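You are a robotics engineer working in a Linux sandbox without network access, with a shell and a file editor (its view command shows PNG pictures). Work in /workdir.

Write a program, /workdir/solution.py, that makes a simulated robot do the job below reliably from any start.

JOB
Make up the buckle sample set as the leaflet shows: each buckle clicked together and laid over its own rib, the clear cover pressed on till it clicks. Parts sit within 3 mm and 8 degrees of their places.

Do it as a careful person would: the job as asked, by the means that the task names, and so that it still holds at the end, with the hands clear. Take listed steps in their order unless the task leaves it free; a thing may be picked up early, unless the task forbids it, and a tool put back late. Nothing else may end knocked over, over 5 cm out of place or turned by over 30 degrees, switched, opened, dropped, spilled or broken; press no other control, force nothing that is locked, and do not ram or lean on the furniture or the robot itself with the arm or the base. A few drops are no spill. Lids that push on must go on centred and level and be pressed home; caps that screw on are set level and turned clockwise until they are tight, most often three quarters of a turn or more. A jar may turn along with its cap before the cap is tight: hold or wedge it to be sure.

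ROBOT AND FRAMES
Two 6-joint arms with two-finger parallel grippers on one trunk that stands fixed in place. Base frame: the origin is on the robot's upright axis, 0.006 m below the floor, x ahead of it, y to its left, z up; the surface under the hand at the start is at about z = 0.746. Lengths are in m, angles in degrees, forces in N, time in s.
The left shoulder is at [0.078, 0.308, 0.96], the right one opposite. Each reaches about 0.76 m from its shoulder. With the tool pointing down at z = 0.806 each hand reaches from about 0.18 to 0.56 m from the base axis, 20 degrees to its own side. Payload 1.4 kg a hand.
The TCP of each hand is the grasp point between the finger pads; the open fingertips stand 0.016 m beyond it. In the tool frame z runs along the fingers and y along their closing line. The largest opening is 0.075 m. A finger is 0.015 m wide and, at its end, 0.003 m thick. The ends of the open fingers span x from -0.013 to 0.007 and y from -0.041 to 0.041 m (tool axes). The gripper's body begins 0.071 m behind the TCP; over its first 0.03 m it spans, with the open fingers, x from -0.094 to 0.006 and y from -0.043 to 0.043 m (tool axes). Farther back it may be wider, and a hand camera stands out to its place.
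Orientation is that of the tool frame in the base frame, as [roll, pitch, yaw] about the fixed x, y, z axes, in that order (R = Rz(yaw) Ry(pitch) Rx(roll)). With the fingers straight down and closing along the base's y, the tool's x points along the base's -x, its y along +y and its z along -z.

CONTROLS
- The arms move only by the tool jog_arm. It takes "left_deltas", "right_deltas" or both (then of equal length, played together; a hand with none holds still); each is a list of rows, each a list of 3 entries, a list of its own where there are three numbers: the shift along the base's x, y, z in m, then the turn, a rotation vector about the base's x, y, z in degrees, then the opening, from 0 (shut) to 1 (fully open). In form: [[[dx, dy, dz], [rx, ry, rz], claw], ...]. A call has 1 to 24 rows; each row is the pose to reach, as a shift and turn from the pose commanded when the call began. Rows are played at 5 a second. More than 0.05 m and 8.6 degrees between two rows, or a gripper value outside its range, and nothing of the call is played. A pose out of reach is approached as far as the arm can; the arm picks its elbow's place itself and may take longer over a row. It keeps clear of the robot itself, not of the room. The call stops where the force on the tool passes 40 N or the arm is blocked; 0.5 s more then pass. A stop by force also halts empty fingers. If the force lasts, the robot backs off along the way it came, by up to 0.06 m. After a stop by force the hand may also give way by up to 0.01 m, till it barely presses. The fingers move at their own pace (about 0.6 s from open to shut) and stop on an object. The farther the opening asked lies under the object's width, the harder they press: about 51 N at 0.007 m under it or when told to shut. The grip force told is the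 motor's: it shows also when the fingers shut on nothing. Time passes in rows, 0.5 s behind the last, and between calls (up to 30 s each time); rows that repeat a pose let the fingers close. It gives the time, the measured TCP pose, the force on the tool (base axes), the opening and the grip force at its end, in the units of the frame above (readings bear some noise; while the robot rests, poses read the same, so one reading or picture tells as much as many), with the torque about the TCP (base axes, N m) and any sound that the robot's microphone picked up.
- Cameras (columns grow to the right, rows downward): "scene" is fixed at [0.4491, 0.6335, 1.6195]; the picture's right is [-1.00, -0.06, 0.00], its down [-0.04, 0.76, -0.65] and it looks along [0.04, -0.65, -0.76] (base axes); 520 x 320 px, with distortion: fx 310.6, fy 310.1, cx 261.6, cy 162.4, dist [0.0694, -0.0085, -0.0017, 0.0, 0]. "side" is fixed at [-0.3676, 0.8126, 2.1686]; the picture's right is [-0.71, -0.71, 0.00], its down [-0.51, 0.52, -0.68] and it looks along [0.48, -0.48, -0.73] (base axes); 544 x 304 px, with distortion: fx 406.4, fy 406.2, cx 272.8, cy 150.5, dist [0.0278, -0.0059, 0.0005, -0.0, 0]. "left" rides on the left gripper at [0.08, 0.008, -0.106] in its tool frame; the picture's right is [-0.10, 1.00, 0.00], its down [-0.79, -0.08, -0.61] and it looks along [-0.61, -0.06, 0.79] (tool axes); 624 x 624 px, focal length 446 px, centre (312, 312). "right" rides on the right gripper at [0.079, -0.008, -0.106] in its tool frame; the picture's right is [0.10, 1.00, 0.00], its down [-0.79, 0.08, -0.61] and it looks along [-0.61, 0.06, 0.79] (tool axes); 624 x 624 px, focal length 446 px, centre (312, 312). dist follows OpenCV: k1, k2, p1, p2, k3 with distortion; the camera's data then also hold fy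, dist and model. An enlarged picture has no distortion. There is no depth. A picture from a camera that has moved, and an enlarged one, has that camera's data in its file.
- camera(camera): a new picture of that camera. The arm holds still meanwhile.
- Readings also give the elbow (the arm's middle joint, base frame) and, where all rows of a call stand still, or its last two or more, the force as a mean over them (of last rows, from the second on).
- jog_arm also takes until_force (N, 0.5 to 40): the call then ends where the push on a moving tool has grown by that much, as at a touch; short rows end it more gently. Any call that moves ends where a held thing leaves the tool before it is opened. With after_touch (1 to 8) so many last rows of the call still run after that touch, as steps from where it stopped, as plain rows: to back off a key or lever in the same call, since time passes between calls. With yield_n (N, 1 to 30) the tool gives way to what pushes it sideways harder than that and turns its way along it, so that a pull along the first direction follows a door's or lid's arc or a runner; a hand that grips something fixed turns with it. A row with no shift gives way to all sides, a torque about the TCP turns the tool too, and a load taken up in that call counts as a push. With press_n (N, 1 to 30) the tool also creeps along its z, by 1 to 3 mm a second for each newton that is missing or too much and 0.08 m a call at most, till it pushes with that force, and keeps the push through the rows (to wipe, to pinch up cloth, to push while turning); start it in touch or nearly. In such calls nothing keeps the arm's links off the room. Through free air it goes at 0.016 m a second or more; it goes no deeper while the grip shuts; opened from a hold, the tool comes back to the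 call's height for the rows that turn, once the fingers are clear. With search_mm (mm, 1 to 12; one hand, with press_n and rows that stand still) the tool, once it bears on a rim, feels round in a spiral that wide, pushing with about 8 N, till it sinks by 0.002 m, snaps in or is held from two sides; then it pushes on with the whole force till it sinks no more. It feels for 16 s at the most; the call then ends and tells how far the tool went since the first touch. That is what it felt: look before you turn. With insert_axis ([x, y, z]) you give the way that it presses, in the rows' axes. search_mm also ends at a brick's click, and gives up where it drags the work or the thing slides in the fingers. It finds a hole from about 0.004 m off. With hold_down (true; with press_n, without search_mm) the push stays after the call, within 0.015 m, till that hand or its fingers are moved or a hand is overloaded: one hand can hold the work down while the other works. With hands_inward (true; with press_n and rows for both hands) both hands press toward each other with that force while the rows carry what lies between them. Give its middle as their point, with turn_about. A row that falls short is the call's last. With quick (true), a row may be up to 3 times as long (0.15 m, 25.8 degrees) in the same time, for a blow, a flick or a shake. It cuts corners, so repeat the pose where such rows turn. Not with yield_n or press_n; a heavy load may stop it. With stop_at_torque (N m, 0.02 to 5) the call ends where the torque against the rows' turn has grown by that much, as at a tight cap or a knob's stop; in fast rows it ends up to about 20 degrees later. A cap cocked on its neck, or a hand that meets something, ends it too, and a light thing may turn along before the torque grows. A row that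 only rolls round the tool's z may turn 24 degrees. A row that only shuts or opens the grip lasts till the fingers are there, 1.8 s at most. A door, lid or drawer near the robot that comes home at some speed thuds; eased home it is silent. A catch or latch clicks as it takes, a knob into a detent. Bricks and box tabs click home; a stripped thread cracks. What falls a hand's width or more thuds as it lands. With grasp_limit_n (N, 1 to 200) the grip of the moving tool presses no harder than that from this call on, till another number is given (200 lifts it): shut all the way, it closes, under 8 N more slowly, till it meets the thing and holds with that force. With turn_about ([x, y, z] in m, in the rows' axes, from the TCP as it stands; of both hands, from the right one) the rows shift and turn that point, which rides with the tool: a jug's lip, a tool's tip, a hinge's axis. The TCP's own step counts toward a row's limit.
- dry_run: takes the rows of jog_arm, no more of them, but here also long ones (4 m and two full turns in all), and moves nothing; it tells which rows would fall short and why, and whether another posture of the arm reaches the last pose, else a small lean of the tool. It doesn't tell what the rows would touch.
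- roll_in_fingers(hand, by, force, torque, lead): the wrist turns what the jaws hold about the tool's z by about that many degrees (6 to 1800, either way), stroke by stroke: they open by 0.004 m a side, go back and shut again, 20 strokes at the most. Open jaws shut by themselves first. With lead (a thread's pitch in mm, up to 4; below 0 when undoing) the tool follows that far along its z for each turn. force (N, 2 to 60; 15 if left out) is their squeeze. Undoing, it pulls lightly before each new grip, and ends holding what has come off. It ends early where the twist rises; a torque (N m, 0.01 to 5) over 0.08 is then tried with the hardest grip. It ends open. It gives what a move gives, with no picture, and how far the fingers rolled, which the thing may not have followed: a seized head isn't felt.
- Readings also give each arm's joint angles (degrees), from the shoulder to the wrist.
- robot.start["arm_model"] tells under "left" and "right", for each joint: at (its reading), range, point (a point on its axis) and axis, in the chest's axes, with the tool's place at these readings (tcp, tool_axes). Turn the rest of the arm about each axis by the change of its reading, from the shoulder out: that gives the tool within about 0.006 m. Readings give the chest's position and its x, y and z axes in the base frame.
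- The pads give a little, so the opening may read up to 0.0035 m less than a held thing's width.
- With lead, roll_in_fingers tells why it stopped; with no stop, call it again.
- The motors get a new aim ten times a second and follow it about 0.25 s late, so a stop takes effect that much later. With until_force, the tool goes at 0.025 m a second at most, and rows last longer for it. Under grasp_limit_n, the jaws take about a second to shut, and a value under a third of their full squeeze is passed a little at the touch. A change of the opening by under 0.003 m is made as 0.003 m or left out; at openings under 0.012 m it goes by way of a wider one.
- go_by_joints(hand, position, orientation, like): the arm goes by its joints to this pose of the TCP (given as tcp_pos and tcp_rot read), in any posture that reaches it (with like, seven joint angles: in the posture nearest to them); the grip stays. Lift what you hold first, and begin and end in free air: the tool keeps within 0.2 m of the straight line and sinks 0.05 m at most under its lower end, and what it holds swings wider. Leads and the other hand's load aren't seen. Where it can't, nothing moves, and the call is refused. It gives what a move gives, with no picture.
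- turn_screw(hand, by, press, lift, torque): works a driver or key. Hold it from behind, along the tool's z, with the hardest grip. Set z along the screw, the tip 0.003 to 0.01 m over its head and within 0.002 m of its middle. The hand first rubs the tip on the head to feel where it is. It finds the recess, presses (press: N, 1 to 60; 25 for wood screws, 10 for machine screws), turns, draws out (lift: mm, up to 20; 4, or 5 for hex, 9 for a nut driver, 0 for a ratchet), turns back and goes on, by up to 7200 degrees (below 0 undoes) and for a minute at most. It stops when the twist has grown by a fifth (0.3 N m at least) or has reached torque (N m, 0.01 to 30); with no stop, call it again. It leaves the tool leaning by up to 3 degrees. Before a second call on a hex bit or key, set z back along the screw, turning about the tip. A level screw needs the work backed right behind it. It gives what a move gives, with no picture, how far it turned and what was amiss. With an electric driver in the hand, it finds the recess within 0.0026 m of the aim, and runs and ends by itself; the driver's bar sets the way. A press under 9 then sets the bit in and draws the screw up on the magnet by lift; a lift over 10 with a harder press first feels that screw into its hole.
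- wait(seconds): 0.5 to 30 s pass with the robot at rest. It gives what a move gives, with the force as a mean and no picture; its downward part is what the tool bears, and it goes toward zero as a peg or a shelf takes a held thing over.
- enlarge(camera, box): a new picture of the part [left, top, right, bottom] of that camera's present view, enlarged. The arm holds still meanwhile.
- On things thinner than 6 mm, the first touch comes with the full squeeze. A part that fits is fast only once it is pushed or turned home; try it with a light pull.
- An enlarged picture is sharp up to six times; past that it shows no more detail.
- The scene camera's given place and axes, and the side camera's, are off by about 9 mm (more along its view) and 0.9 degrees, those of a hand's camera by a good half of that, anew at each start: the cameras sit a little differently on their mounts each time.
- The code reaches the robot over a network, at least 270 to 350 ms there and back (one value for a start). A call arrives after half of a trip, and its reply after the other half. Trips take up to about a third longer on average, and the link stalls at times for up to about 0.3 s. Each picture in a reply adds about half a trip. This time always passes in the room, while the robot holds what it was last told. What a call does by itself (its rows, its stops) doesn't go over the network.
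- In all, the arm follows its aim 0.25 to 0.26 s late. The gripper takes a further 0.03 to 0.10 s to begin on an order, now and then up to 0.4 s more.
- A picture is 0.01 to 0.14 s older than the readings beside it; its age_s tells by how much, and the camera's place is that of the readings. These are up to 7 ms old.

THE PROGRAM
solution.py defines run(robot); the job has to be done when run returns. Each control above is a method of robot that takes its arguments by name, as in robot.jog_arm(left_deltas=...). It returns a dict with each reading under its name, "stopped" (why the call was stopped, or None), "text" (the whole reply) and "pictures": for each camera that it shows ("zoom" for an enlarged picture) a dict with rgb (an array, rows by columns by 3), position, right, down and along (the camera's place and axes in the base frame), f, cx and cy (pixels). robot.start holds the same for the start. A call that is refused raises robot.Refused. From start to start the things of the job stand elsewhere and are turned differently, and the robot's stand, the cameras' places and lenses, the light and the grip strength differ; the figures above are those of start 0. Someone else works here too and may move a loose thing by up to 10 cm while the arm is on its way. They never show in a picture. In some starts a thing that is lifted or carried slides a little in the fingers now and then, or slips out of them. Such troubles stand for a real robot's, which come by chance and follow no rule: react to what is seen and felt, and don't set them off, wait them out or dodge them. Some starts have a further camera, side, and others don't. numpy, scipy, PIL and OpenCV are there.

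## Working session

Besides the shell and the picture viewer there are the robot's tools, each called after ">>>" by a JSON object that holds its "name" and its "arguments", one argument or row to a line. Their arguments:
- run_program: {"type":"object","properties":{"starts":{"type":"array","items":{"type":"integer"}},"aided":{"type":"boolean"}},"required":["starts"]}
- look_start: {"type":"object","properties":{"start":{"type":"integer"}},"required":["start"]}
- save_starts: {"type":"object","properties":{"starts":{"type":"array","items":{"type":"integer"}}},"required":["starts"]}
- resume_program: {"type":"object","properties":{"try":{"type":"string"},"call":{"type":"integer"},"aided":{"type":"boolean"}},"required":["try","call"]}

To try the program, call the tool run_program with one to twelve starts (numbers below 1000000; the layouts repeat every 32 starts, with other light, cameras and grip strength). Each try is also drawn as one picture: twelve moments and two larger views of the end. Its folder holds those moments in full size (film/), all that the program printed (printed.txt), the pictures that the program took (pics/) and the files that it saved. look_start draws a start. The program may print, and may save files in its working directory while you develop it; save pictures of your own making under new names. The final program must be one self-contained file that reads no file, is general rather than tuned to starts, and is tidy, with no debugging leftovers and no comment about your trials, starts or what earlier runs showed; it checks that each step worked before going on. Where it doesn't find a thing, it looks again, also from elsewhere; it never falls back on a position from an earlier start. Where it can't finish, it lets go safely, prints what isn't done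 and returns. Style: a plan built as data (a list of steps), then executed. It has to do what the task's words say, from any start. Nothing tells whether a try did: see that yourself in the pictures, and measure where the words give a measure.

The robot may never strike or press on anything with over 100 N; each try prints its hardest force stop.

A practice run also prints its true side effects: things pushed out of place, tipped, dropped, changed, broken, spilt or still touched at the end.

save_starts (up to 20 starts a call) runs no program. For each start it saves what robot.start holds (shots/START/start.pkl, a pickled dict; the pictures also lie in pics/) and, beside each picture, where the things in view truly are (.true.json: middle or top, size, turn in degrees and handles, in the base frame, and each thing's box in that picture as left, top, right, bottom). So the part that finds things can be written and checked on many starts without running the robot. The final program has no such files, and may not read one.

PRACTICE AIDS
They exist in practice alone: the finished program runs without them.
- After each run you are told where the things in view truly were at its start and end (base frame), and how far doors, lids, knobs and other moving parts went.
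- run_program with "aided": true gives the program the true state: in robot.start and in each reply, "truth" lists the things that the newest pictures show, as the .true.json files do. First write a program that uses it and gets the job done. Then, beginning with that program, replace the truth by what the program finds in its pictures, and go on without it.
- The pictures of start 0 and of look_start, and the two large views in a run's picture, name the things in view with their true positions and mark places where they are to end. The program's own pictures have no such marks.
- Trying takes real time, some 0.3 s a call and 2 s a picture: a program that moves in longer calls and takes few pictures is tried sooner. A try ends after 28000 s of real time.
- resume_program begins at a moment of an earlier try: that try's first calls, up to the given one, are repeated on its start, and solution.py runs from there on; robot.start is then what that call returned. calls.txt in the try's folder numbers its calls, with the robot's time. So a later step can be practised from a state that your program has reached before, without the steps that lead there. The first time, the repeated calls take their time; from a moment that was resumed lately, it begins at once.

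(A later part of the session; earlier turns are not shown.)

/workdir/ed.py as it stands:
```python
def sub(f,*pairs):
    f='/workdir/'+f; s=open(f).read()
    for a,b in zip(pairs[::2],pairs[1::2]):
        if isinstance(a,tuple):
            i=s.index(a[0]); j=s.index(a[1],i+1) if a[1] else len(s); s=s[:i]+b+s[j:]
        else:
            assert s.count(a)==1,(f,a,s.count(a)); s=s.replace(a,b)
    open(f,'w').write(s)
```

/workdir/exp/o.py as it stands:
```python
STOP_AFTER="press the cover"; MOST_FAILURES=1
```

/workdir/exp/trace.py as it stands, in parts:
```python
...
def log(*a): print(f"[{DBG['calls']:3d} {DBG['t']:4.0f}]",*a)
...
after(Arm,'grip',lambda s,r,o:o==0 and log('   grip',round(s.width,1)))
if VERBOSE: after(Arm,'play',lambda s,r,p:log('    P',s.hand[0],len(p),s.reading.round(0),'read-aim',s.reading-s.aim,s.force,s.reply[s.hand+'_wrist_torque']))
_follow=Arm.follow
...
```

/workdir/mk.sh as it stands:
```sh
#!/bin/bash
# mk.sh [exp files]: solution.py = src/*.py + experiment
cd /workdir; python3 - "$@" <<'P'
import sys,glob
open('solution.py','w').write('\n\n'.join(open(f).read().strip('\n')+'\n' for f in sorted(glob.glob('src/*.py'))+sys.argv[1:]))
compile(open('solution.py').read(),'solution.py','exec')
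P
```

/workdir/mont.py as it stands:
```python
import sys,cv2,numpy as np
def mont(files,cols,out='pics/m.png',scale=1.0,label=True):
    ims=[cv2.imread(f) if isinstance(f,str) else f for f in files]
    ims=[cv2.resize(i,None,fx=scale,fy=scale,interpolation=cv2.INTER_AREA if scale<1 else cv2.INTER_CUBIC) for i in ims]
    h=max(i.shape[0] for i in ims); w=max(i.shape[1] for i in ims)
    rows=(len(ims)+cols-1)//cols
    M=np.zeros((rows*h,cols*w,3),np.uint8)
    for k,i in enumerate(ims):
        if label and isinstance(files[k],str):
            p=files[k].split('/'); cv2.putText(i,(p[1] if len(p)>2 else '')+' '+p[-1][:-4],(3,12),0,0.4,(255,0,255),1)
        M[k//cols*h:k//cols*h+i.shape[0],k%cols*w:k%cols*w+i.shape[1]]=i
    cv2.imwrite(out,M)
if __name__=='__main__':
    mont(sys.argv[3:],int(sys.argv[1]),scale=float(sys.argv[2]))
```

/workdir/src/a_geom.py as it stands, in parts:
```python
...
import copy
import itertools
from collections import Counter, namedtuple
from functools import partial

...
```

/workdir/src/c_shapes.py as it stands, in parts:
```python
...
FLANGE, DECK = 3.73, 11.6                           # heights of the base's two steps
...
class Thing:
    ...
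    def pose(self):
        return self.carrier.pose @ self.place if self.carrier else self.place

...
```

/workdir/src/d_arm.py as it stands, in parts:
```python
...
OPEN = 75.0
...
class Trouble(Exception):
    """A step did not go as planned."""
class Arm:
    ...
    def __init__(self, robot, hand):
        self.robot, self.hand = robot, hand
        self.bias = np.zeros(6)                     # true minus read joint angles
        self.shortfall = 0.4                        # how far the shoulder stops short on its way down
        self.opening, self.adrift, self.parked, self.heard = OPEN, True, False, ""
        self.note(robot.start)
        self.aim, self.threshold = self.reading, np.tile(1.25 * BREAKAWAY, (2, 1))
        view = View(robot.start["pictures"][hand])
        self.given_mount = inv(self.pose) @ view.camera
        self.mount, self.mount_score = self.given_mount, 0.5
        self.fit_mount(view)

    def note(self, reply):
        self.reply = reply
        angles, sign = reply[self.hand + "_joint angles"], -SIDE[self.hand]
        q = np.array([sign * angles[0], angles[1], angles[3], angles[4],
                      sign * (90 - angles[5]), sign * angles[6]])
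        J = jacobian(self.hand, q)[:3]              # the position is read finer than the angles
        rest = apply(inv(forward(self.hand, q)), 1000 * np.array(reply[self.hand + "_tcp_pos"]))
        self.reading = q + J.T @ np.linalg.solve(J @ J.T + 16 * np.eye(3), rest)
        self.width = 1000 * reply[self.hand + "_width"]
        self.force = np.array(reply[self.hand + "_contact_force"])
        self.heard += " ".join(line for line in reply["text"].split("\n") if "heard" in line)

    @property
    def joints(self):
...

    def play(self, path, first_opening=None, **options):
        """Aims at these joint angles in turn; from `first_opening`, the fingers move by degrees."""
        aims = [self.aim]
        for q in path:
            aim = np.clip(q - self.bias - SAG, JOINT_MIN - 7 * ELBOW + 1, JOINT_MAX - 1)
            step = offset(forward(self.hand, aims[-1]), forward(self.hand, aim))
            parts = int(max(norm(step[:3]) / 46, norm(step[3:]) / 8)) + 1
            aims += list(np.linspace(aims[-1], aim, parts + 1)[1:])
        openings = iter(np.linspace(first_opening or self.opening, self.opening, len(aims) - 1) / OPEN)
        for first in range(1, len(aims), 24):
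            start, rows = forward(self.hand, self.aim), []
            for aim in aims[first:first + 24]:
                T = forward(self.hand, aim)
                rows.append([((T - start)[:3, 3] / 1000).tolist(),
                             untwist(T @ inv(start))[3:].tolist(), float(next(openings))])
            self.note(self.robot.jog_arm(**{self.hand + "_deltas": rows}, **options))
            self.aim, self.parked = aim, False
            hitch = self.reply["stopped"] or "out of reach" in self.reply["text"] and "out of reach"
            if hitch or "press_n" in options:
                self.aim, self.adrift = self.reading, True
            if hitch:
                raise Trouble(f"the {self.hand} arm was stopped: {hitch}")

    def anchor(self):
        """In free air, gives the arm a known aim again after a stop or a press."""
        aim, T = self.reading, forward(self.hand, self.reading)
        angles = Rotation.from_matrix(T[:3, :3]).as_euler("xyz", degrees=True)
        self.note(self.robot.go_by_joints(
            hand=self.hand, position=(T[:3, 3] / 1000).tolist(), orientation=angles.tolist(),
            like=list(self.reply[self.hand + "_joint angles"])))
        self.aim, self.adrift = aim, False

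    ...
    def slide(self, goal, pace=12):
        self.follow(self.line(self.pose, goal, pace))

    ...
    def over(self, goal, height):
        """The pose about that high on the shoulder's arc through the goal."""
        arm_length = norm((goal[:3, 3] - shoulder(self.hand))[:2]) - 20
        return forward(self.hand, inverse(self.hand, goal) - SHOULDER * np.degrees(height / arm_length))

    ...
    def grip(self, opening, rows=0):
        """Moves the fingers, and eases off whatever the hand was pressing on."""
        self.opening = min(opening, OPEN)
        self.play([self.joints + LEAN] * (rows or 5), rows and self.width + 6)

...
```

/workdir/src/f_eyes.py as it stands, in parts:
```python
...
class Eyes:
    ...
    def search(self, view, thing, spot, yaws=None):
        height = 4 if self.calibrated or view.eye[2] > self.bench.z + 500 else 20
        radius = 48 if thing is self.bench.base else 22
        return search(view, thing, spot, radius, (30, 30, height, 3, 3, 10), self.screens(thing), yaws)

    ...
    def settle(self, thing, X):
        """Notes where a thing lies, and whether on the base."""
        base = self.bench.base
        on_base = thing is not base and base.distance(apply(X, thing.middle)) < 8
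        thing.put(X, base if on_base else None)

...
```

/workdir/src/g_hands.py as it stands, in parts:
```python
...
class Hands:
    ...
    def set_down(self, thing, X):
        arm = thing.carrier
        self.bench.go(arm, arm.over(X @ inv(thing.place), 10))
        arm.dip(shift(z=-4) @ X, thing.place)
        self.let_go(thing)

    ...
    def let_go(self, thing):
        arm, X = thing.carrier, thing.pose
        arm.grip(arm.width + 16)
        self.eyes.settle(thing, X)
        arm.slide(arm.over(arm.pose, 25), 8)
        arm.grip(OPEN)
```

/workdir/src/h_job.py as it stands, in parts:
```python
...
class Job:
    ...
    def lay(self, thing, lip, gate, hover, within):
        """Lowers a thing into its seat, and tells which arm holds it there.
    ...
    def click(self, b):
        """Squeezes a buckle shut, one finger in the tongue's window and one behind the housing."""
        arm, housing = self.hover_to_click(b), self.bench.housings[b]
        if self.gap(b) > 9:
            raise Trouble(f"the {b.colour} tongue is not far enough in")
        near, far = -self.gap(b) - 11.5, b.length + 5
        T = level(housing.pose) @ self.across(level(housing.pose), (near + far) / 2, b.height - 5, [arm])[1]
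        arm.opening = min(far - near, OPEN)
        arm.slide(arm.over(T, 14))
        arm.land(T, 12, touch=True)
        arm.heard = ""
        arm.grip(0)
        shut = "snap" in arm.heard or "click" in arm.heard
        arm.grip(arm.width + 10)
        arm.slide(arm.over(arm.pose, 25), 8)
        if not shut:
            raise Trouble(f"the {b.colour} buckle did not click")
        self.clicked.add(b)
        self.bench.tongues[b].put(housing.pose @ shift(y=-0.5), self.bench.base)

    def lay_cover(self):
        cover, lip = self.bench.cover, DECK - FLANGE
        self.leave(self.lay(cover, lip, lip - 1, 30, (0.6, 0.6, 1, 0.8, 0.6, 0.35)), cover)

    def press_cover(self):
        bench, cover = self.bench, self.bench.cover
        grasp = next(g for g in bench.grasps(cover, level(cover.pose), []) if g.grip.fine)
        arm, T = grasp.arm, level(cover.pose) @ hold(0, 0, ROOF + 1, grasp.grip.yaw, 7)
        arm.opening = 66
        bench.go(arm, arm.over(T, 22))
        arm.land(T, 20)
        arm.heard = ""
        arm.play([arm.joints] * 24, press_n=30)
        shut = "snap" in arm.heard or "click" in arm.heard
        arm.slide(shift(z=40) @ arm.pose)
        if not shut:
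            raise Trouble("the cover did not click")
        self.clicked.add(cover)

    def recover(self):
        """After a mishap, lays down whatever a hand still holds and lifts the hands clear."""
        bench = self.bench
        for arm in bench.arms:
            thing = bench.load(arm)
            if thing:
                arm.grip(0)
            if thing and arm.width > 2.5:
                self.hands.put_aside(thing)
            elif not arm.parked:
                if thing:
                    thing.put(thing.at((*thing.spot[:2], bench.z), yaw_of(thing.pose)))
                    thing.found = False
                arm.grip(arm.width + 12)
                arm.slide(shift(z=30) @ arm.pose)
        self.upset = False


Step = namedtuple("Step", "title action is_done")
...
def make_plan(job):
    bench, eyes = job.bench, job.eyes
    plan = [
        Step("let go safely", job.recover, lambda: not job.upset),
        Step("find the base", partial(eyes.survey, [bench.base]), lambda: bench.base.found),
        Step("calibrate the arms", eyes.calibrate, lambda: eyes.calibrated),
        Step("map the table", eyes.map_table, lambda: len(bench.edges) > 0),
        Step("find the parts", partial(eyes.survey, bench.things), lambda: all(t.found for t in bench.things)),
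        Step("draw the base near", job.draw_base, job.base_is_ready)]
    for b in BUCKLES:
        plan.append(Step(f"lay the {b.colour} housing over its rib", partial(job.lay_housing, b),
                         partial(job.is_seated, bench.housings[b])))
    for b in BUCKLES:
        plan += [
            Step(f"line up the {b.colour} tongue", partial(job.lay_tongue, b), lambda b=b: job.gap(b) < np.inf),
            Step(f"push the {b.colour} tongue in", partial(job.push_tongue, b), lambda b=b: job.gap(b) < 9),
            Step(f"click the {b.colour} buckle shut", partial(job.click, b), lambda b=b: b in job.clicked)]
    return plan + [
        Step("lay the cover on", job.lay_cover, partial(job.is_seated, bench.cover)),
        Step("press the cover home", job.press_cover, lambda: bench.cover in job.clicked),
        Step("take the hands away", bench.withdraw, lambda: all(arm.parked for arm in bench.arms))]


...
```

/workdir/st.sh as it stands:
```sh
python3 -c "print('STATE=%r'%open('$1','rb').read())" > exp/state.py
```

>>> {"name": "resume_program", "arguments": {
  "try": "029_start12",
  "call": 270
}}

```text
start 12: the program ran to its end; ended at 763 s after 50 calls; force stops 0; side effects: none; picture: runs/030_start12/film.png
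truly, at the start (base frame, m): grey sample base middle [0.474, -0.076, 0.745], turned 150.0 degrees; red buckle housing middle [0.409, 0.083, 0.739], turned -79.0 degrees; green buckle housing middle [0.499, 0.235, 0.739], turned -138.0 degrees; black buckle housing middle [0.634, 0.263, 0.74], turned -98.0 degrees; red buckle tongue middle [0.459, -0.33, 0.739], turned -110.0 degrees; green buckle tongue middle [0.525, -0.239, 0.739], turned -105.0 degrees; black buckle tongue middle [0.487, -0.447, 0.74], turned -109.0 degrees; clear sample cover middle [0.681, 0.04, 0.756], turned -95.0 degrees
truly, at the end (base frame, m): grey sample base middle [0.361, 0.016, 0.745], turned -126.0 degrees; red buckle housing middle [0.415, 0.062, 0.751], turned -126.0 degrees; green buckle housing middle [0.381, 0.012, 0.751], turned -126.0 degrees; black buckle housing middle [0.342, -0.045, 0.752], turned -126.0 degrees; red buckle tongue middle [0.398, 0.075, 0.751], turned -126.0 degrees; green buckle tongue middle [0.364, 0.025, 0.751], turned -126.0 degrees; black buckle tongue middle [0.325, -0.033, 0.752], turned -126.0 degrees; clear sample cover middle [0.361, 0.016, 0.762], turned 54.0 degrees
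[270    0] STEP click the black buckle shut cpu 0
[272  635]   locate r v077 base:1.00/315 black housing:0.98/111 black tongue:0.95/151 seat[-0.46 35.2   0.91  1.5  -0.   -0.09]
[275  644]   land [1.71 2.62 4.  ] [ 0.68 -1.21 -0.34] F [ 0.  -1.1  2. ]
[276  646]    < jog_arm ['heard: snap']
[276  646]    grip 54.7
[278  650] STEP lay the cover on cpu 1
[278  650]   choose cover ('left', 'yaw', 270, 'x', 0, 'tilt', 50, 71.6, array([500., -30.,  53.]))
[282  663]   locate l v078 cover:0.94/229 [680.6  21.2  -1.5  84.4   1.3]
[286  674]   land [-0.7   1.81  0.15] [ 0.46  0.28 -0.24] F [ 0.9 -0.4  0. ]
[287  676]    grip 47.4
[288  676]   take width 47.4 47.6
[293  690]   choose cover ('right', 'yaw', 90, 'x', 0, 'tilt', 0, 71.6, None)
[298  708]   locate r v080 cover:0.88/236 [499.3 -22.7   1.7  52.9   0.2]
[302  719]   land [-0.32  0.02 -3.16] [-0.62 -0.14 -0.14] F [ 2.4  2.6 -1. ]
[303  721]    grip 47.4
[304  721]   take width 47.4 47.6
[308  735]   watch v082 cover:0.96/102 base:0.85/232 seat[-11.57   3.63  32.3    0.76   3.21   0.08] B [ 361.4    5.9    1.1 -127.6    0.2]
[312  742]   watch v083 cover:0.96/102 base:0.83/220 seat[-12.27   2.94  32.48   0.64   3.3    0.03] B [ 360.9    5.6    1.  -127.6    0.2]
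[314  747]   watch v084 cover:0.94/72 base:0.92/132 seat[ 0.42  1.19  2.84 -0.35 -0.66 -0.09] B [ 357.8    5.5    0.8 -127.4    0.2]
[318  755]   locate r v085 base:0.87/197 cover:0.97/116 seat[ 1.54  4.49 -1.5   0.74 -0.36 -0.49]
[318  755] STEP take the hands away cpu 5
Not done: lay the cover on; press the cover home
[320  762] END real 122 cpu 5
```

```bash
cd /workdir && python3 mont.py 3 1 runs/030_start12/v07[89].jpg runs/030_start12/v08[2345].jpg
```

```text
(no output)
```

View /workdir/pics/m.png

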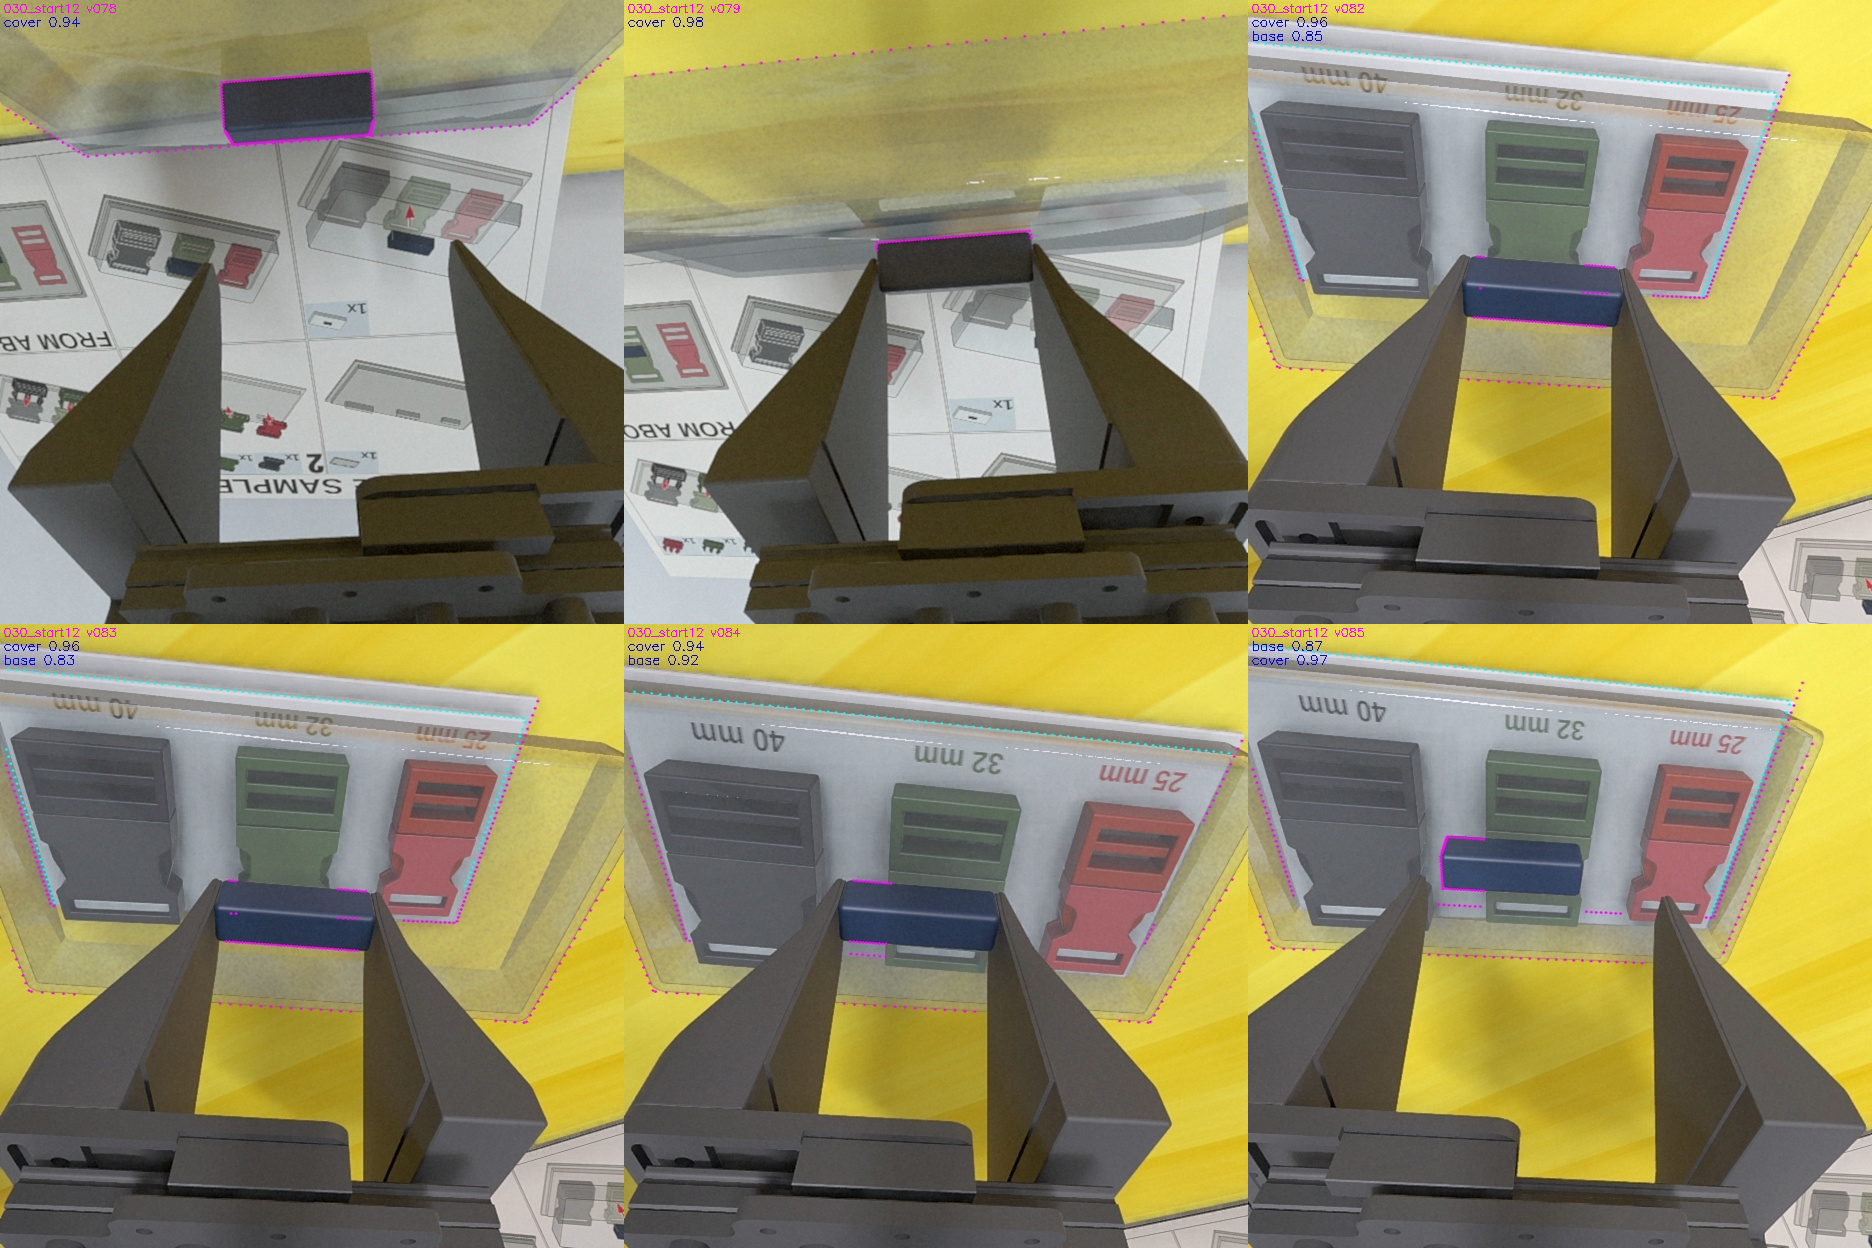

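View /workdir/runs/030_start12/film.png

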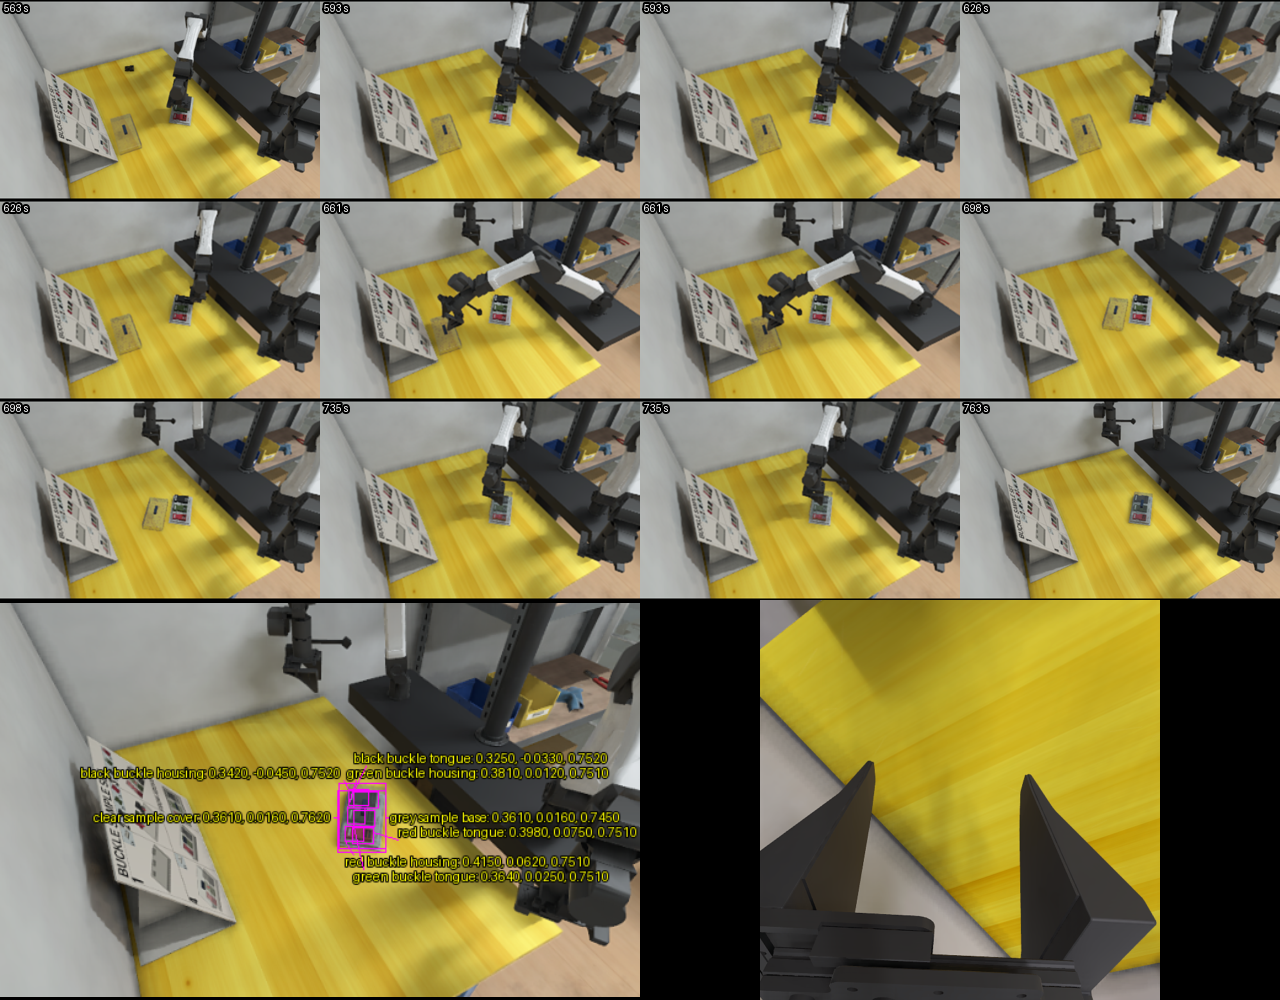

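```bash
cd /workdir && python3 - <<'E'
from ed import sub
sub('src/h_job.py',
('    def lay_cover(self):','    def recover(self):'),
'''    def press_cover(self):
        """Lowers the cover round the deck and presses it down, harder each time, till it clicks."""
        cover, lip = self.bench.cover, DECK - FLANGE
        arm = self.lay(cover, lip + 1, lip - 1, 30, (0.6, 0.6, 1, 0.8, 0.6, 0.35))
        arm.clicked = False
        for force in (12, 20, 27, 30):
            arm.play([arm.joints] * 20, press_n=force)
            if arm.clicked:
                self.clicked.add(cover)
                return self.hands.let_go(cover)
        raise Trouble("the cover did not click")

''',
'''        Step("lay the cover on", job.lay_cover, partial(job.is_seated, bench.cover)),
        Step("press the cover home",''','''        Step("press the cover on",''',
'''        arm.heard = ""
        arm.grip(0)
        shut = "snap" in arm.heard or "click" in arm.heard
''','''        arm.clicked = False
        arm.grip(0)
''',
'        if not shut:\n','        if not arm.clicked:\n')
sub('src/d_arm.py','self.parked, self.heard = OPEN, True, False, ""','self.parked, self.clicked = OPEN, True, False, False',
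'''        self.heard += " ".join(line for line in reply["text"].split("\\n") if "heard" in line)
''','''        self.clicked |= bool(re.search("heard.*(snap|click)", reply["text"]))
''')
sub('src/a_geom.py','import itertools\n','import itertools\nimport re\n')
E
echo 'STOP_AFTER="take the hands"; MOST_FAILURES=1; VERBOSE=1' > exp/o.py; ./st.sh runs/030_start12/state_278.pkl; ./mk.sh exp/state.py exp/o.py exp/trace.py
```

```text
(no output)
```

>>> {"name": "resume_program", "arguments": {
  "try": "030_start12",
  "call": 278
}}

```text
start 12: the program ran to its end; ended at 676 s after 9 calls; force stops 0; side effects: sample cover is still touched; picture: runs/031_start12/film.png
truly, at the start (base frame, m): grey sample base middle [0.474, -0.076, 0.745], turned 150.0 degrees; red buckle housing middle [0.409, 0.083, 0.739], turned -79.0 degrees; green buckle housing middle [0.499, 0.235, 0.739], turned -138.0 degrees; black buckle housing middle [0.634, 0.263, 0.74], turned -98.0 degrees; red buckle tongue middle [0.459, -0.33, 0.739], turned -110.0 degrees; green buckle tongue middle [0.525, -0.239, 0.739], turned -105.0 degrees; black buckle tongue middle [0.487, -0.447, 0.74], turned -109.0 degrees; clear sample cover middle [0.681, 0.04, 0.756], turned -95.0 degrees
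truly, at the end (base frame, m): grey sample base middle [0.362, 0.016, 0.745], turned -126.0 degrees; red buckle housing middle [0.416, 0.063, 0.751], turned -126.0 degrees; green buckle housing middle [0.382, 0.012, 0.751], turned -126.0 degrees; black buckle housing middle [0.343, -0.045, 0.752], turned -126.0 degrees; red buckle tongue middle [0.399, 0.075, 0.751], turned -126.0 degrees; green buckle tongue middle [0.365, 0.025, 0.751], turned -126.0 degrees; black buckle tongue middle [0.326, -0.033, 0.752], turned -126.0 degrees; clear sample cover middle [0.681, 0.042, 0.756], turned -95.0 degrees; leaflet middle [0.855, -0.048, 0.865], turned -89.0 degrees
     P r 22 [-33.   8. 115.  55.   1.  -2.] read-aim [-0.25  1.    0.04 -0.59 -0.54 -0.66] [-0.3 -0.4 -0.8] [-0.01, 0.0, 0.03]
[281  663]     P l 29 [-26.  66.  50.  15.  18. -12.] read-aim [-0.07 -0.07  0.5  -0.57 -0.33 -0.51] [-3.   0.5 -0.3] [-0.04, -0.05, 0.03]
[282  663]   locate l v078 cover:0.96/229 [680.6  21.2  -1.6  84.2   1.2]
[283  667]     P l 9 [-26.  74.  39.  18.  17. -11.] read-aim [-0.17 -0.22  0.54 -0.87 -0.22 -0.54] [-4.   3.1 -0.8] [0.0, -0.01, -0.02]
[284  669]     P l 6 [-26.  74.  39.  18.  16. -11.] read-aim [-0.36  0.4  -0.01 -0.41 -0.89 -0.55] [-3.8  1.4  0.2] [-0.05, -0.03, -0.02]
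[285  672]     P l 10 [-26.  76.  40.  18.  16. -11.] read-aim [-0.41 -0.69  0.71 -0.9  -0.6  -0.55] [-0.1 -1.4 -0.7] [-0.02, -0.01, 0.02]
[286  674]     P l 7 [-26.  76.  40.  18.  16. -11.] read-aim [-0.39 -0.5   0.32 -0.47 -0.49 -0.55] [-2.   1.1  0.3] [-0.01, -0.02, 0.01]
[286  674]   land [-0.52  2.14  1.63] [ 0.27  0.21 -0.13] F [-2.   1.1  0.3]
[287  676]    grip 47.0
[287  676]   take width 47.0 47.6
Traceback (most recent call last):
  File "solution.py", line 1729, in run
    try: _run(p)
         ~~~~^^^
  File "solution.py", line 1612, in run
    execute(plan, job, errors)
    ~~~~~~~^^^^^^^^^^^^^^^^^^^
  File "solution.py", line 1602, in execute
    step.action()
    ~~~~~~~~~~~^^
  File "solution.py", line 1716, in f
    log('STEP',step.title,'cpu',round(time.process_time())); save(job); step.action()
                                                                        ~~~~~~~~~~~^^
  File "solution.py", line 1541, in press_cover
    arm = self.lay(cover, lip + 1, lip - 1, 30, (0.6, 0.6, 1, 0.8, 0.6, 0.35))
  File "solution.py", line 1428, in lay
    arm = self.hands.fetch(thing, bench.seat(thing))
  File "solution.py", line 1296, in fetch
    elif self.take(thing, grasp):
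         ~~~~~~~~~^^^^^^^^^^^^^^
  File "solution.py", line 1673, in f
    try: r=old(s,*a,**k); return r
           ~~~^^^^^^^^^^
  File "solution.py", line 1329, in take
    arm.grip(0)
    ~~~~~~~~^^^
  File "solution.py", line 1673, in f
    try: r=old(s,*a,**k); return r
           ~~~^^^^^^^^^^
  File "solution.py", line 880, in grip
    self.play([self.joints + LEAN] * (rows or 5), rows and self.width + 6)
    ~~~~~~~~~^^^^^^^^^^^^^^^^^^^^^^^^^^^^^^^^^^^^^^^^^^^^^^^^^^^^^^^^^^^^^
  File "solution.py", line 1674, in f
    finally: fn(s,r,*a)
             ~~^^^^^^^^
TypeError: <lambda>() takes 3 positional arguments but 4 were given
[287  676] END real 19 cpu 1
```

```bash
cd /workdir && sed -i "s/after(Arm,'play',lambda s,r,p:log('    P',s.hand\[0\],len(p),/after(Arm,'play',lambda s,r,p,*a:log('    P',s.hand[0],len(p),s.pose[:3,3].round(1),/" exp/trace.py; ./mk.sh exp/state.py exp/o.py exp/trace.py
```

```text
(no output)
```

>>> {"name": "resume_program", "arguments": {
  "try": "030_start12",
  "call": 278
}}

```text
start 12: the program ran to its end; ended at 787 s after 49 calls; force stops 1, the hardest at 49 N; side effects: none; picture: runs/032_start12/film.png
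truly, at the start (base frame, m): grey sample base middle [0.474, -0.076, 0.745], turned 150.0 degrees; red buckle housing middle [0.409, 0.083, 0.739], turned -79.0 degrees; green buckle housing middle [0.499, 0.235, 0.739], turned -138.0 degrees; black buckle housing middle [0.634, 0.263, 0.74], turned -98.0 degrees; red buckle tongue middle [0.459, -0.33, 0.739], turned -110.0 degrees; green buckle tongue middle [0.525, -0.239, 0.739], turned -105.0 degrees; black buckle tongue middle [0.487, -0.447, 0.74], turned -109.0 degrees; clear sample cover middle [0.681, 0.04, 0.756], turned -95.0 degrees
truly, at the end (base frame, m): grey sample base middle [0.474, -0.073, 0.745], turned -125.0 degrees; red buckle housing middle [0.528, -0.026, 0.751], turned -126.0 degrees; green buckle housing middle [0.494, -0.077, 0.751], turned -125.0 degrees; black buckle housing middle [0.456, -0.134, 0.752], turned -125.0 degrees; red buckle tongue middle [0.51, -0.014, 0.751], turned -126.0 degrees; green buckle tongue middle [0.477, -0.064, 0.751], turned -125.0 degrees; black buckle tongue middle [0.439, -0.122, 0.752], turned -125.0 degrees; clear sample cover middle [0.474, -0.073, 0.76], turned 55.0 degrees
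.55] [-0.4 -1.8  2.5] [0.11, -0.15, 0.0]
[314  746]   watch v084 cover:0.95/82 base:0.93/136 seat[ 0.4   1.48  2.57  0.16 -0.4  -0.08] B [ 357.9    5.3    0.8 -127.4    0.4]
[315  752]     P r 20 [360.4   5.8 788.9] [42. 47. 83. 47.  1. 75.] read-aim [0. 0. 0. 0. 0. 0.] [-0.8 -3.2 13.1] [-0.25, 0.14, -0.05]
[316  757]     P r 20 [360.1   6.6 787.4] [42. 47. 83. 47.  2. 75.] read-aim [0. 0. 0. 0. 0. 0.] [-2.2 -4.5 19.4] [-0.44, 0.07, -0.02]
[317  762]    < jog_arm ['heard: snap']
[317  762]     P r 20 [361.2   7.8 785.9] [42. 48. 82. 48.  2. 75.] read-aim [0. 0. 0. 0. 0. 0.] [-5.1 -6.5 26. ] [-0.58, -0.15, -0.1]
[318  763]    < jog_arm ['stopped in row 2 (right hand): the force on the tool passed its limit at 49 N (the readings are from after the stop); the commanded pose is now the measured one']
[318  763]     P r 5 [365.2  11.4 787.7] [41. 48. 82. 47.  3. 75.] read-aim [0. 0. 0. 0. 0. 0.] [ 1.   0.2 -0.8] [0.04, -0.09, -0.05]
press the cover on: the right arm was stopped: stopped in row 2 (right hand): the force on the tool passed its limit at 49 N (the readings are from after the stop); the commanded pose is now the measured one
[318  763] STEP let go safely cpu 3
[319  765]     P r 5 [364.5  11.8 788.2] [41. 48. 82. 47.  3. 75.] read-aim [-0.34  0.35  0.1  -0.48 -0.41 -0.45] [1.8 0.  1.2] [-0.18, 0.16, 0.05]
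[319  765]    grip 47.4
[320  767]     P r 8 [359.5   6.6 819.8] [41. 45. 79. 54.  2. 74.] read-aim [-0.4   1.6   1.29 -1.18 -0.8  -0.65] [ 0.1 -0.4 -3.6] [0.07, -0.01, 0.03]
[322  772]     P r 15 [470.5 -89.4 790.5] [25. 57. 64. 56.  1. 58.] read-aim [-0.22  0.69  0.61 -0.79 -0.96 -0.62] [-1.6 -1.4 -3.9] [0.02, 0.0, 0.04]
[323  774]     P r 8 [469.7 -87.9 788.2] [25. 57. 64. 56.  1. 57.] read-aim [-0.4  -0.69  0.09 -0.78  0.07 -0.56] [-1.1 -0.8 -0.4] [0.28, -0.06, -0.02]
[324  776]     P r 5 [469.4 -87.7 788.7] [25. 57. 64. 56.  1. 58.] read-aim [-0.37  0.33  0.1  -0.52 -0.49 -0.55] [-2.  -1.  -1.3] [0.01, -0.01, 0.0]
[325  779]     P r 10 [477.6 -84.6 810.5] [25. 54. 64. 56.  1. 58.] read-aim [-0.44  0.95 -0.11 -0.61 -0.48 -0.55] [ 1.1  0.2 -0.4] [0.0, -0.04, -0.01]
[326  781]     P r 5 [477.8 -84.6 810.3] [25. 54. 64. 56.  1. 57.] read-aim [-0.41  0.41  0.13 -0.68 -0.5  -0.55] [ 0.9 -0.2 -0.3] [-0.04, -0.05, -0.01]
[326  781] STEP take the hands away cpu 4
[327  787]     P r 24 [ 260.5 -440.8  902.4] [-33.   6. 115.  55.   0.  -2.] read-aim [-0.13 -0.31  0.23 -0.59 -1.02 -0.55] [-0.8 -0.1 -0.4] [-0.01, -0.01, 0.03]
[327  787] END real 160 cpu 4
```

```bash
cd /workdir && cat > exp/e2.py <<'E'
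VERBOSE=1
def experiment(job):
    arm=job.bench.arms[1]; r=arm.robot
    arm.note(r.wait(seconds=1)); log(arm.force,arm.pose[:3,3]); arm.aim=arm.reading; arm.opening=0
    still=[[[0,0,0],[0,0,0],0]]
    for n in (6,6):
        arm.note(r.jog_arm(right_deltas=still*n,press_n=1)); log(arm.force,arm.pose[:3,3],arm.reading)
    arm.aim=arm.reading
    arm.grip(64); arm.slide(arm.over(arm.pose,25),8); arm.anchor(); log(arm.pose[:3,3],arm.reading-arm.aim)
E
./st.sh runs/032_start12/state_318.pkl; ./mk.sh exp/state.py exp/e2.py exp/trace.py; grep -v " P " runs/032_start12/printed.txt | head -20
```

```text
[278    0] STEP press the cover on cpu 0
[278    0]   choose cover ('left', 'yaw', 270, 'x', 0, 'tilt', 50, 71.6, array([500., -30.,  53.]))
[282  663]   locate l v078 cover:0.93/229 [680.5  21.3  -1.5  84.4   1.3]
[289  681]   land [-2.6   2.8  -1.79] [ 0.41  0.72 -0.05] F [-2.6  0.6  0.1]
[290  682]    grip 47.4
[291  682]   take width 47.4 47.6
[296  697]   choose cover ('right', 'yaw', 90, 'x', 0, 'tilt', 0, 71.6, None)
[301  714]   locate r v080 cover:0.88/236 [499.7 -24.    1.5  52.5   0.1]
[304  722]   land [-0.74  1.09 -0.61] [-0.08  0.14  0.09] F [-1.5 -1.4  0.3]
[305  724]    grip 47.4
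[306  724]   take width 47.4 47.6
[310  738]   watch v082 cover:0.96/113 base:0.71/233 seat[-12.53   3.59  31.28   1.05   3.55   0.1 ] B [ 361.     5.5    1.1 -127.5    0.2]
[312  742]   watch v083 cover:0.96/112 base:0.73/239 seat[-11.59   3.17  31.28   0.99   3.4    0.11] B [ 361.     5.7    1.2 -127.5    0.2]
[314  746]   watch v084 cover:0.95/82 base:0.93/136 seat[ 0.4   1.48  2.57  0.16 -0.4  -0.08] B [ 357.9    5.3    0.8 -127.4    0.4]
[317  762]    < jog_arm ['heard: snap']
[318  763]    < jog_arm ['stopped in row 2 (right hand): the force on the tool passed its limit at 49 N (the readings are from after the stop); the commanded pose is now the measured one']
press the cover on: the right arm was stopped: stopped in row 2 (right hand): the force on the tool passed its limit at 49 N (the readings are from after the stop); the commanded pose is now the measured one
[318  763] STEP let go safely cpu 3
[319  765]    grip 47.4
[326  781] STEP take the hands away cpu 4
```

>>> {"name": "resume_program", "arguments": {
  "try": "032_start12",
  "call": 317
}}

```text
start 12: the program ran to its end; ended at 773 s after 6 calls; force stops 0; side effects: none; picture: runs/033_start12/film.png
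truly, at the start (base frame, m): grey sample base middle [0.474, -0.076, 0.745], turned 150.0 degrees; red buckle housing middle [0.409, 0.083, 0.739], turned -79.0 degrees; green buckle housing middle [0.499, 0.235, 0.739], turned -138.0 degrees; black buckle housing middle [0.634, 0.263, 0.74], turned -98.0 degrees; red buckle tongue middle [0.459, -0.33, 0.739], turned -110.0 degrees; green buckle tongue middle [0.525, -0.239, 0.739], turned -105.0 degrees; black buckle tongue middle [0.487, -0.447, 0.74], turned -109.0 degrees; clear sample cover middle [0.681, 0.04, 0.756], turned -95.0 degrees
truly, at the end (base frame, m): grey sample base middle [0.363, 0.019, 0.745], turned -126.0 degrees; red buckle housing middle [0.416, 0.066, 0.751], turned -126.0 degrees; green buckle housing middle [0.383, 0.016, 0.751], turned -126.0 degrees; black buckle housing middle [0.344, -0.042, 0.752], turned -126.0 degrees; red buckle tongue middle [0.399, 0.079, 0.751], turned -126.0 degrees; green buckle tongue middle [0.365, 0.028, 0.751], turned -126.0 degrees; black buckle tongue middle [0.327, -0.03, 0.752], turned -126.0 degrees; clear sample cover middle [0.363, 0.019, 0.76], turned 54.0 degrees
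[319  764] [-3.6 -5.9 26.2] [361.35   7.94 785.99]
[320  766] [-0.8  0.8 10.9] [361.94   8.03 789.16] [41.59 47.38 82.18 47.89  2.   74.6 ]
[321  768] [1.2 1.4 5.6] [362.12   7.62 790.53] [41.53 47.23 82.12 48.11  2.01 74.5 ]
[322  769]     P r 5 [359.4   6.8 788. ] [42. 47. 83. 48.  2. 75.] read-aim [-0.3   0.4   0.79 -0.91 -0.4  -0.05] [2.1 0.9 1.5] [0.04, 0.02, 0.02]
[323  772]     P r 10 [364.2  13.6 811.7] [42. 43. 84. 47.  2. 75.] read-aim [-0.12 -0.12  1.4  -1.69 -0.5  -0.05] [ 0.9  0.8 -0.2] [0.0, 0.05, -0.01]
[324  773] [364.43  13.1  811.49] [-0.07  0.01  0.01  0.01  0.01 -0.1 ]
[324  773] END real 17 cpu 1
```

```bash
cd /workdir && python3 - <<'E'
from ed import sub
sub('src/h_job.py',
('        for force in (12, 20, 27, 30):','    def recover(self):'),
'''        for force in (14, 21, 26, 30, 30):
            if not arm.clicked:
                arm.press(force)
        arm.press(1)
        if not arm.clicked:
            raise Trouble("the cover did not click")
        self.clicked.add(cover)
        self.hands.let_go(cover)

''')
sub('src/d_arm.py','def play(self, path, first_opening=None, **options):','def play(self, path, first_opening=None):',
('            self.note(self.robot.jog_arm(**{self.hand + "_deltas": rows}, **options))','    def anchor'),
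'''            self.jog(rows)
            self.aim, self.parked = aim, False
            if self.reply["stopped"] or "out of reach" in self.reply["text"]:
                self.aim, self.adrift = self.reading, True
                raise Trouble(f"the {self.hand} arm: {self.reply['stopped'] or 'out of reach'}")

    def press(self, force):
        """Pushes along the fingers with this force, which stays on."""
        self.jog([[[0, 0, 0], [0, 0, 0], self.opening / OPEN]] * 18, press_n=force)
        self.aim, self.adrift = self.reading, True

''',
'    def play(','''    def jog(self, rows, **options):
        self.note(self.robot.jog_arm(**{self.hand + "_deltas": rows}, **options))

    def play(''')
sub('src/g_hands.py','''        arm, X = thing.carrier, thing.pose
        arm.grip(arm.width + 16)
        self.eyes.settle(thing, X)
''','''        arm = thing.carrier
        self.eyes.settle(thing, thing.pose)
        arm.grip(arm.width + 16)
''')
E
echo 'MOST_FAILURES=3' > exp/o.py; ./mk.sh exp/o.py exp/trace.py
```

```text
(no output)
```

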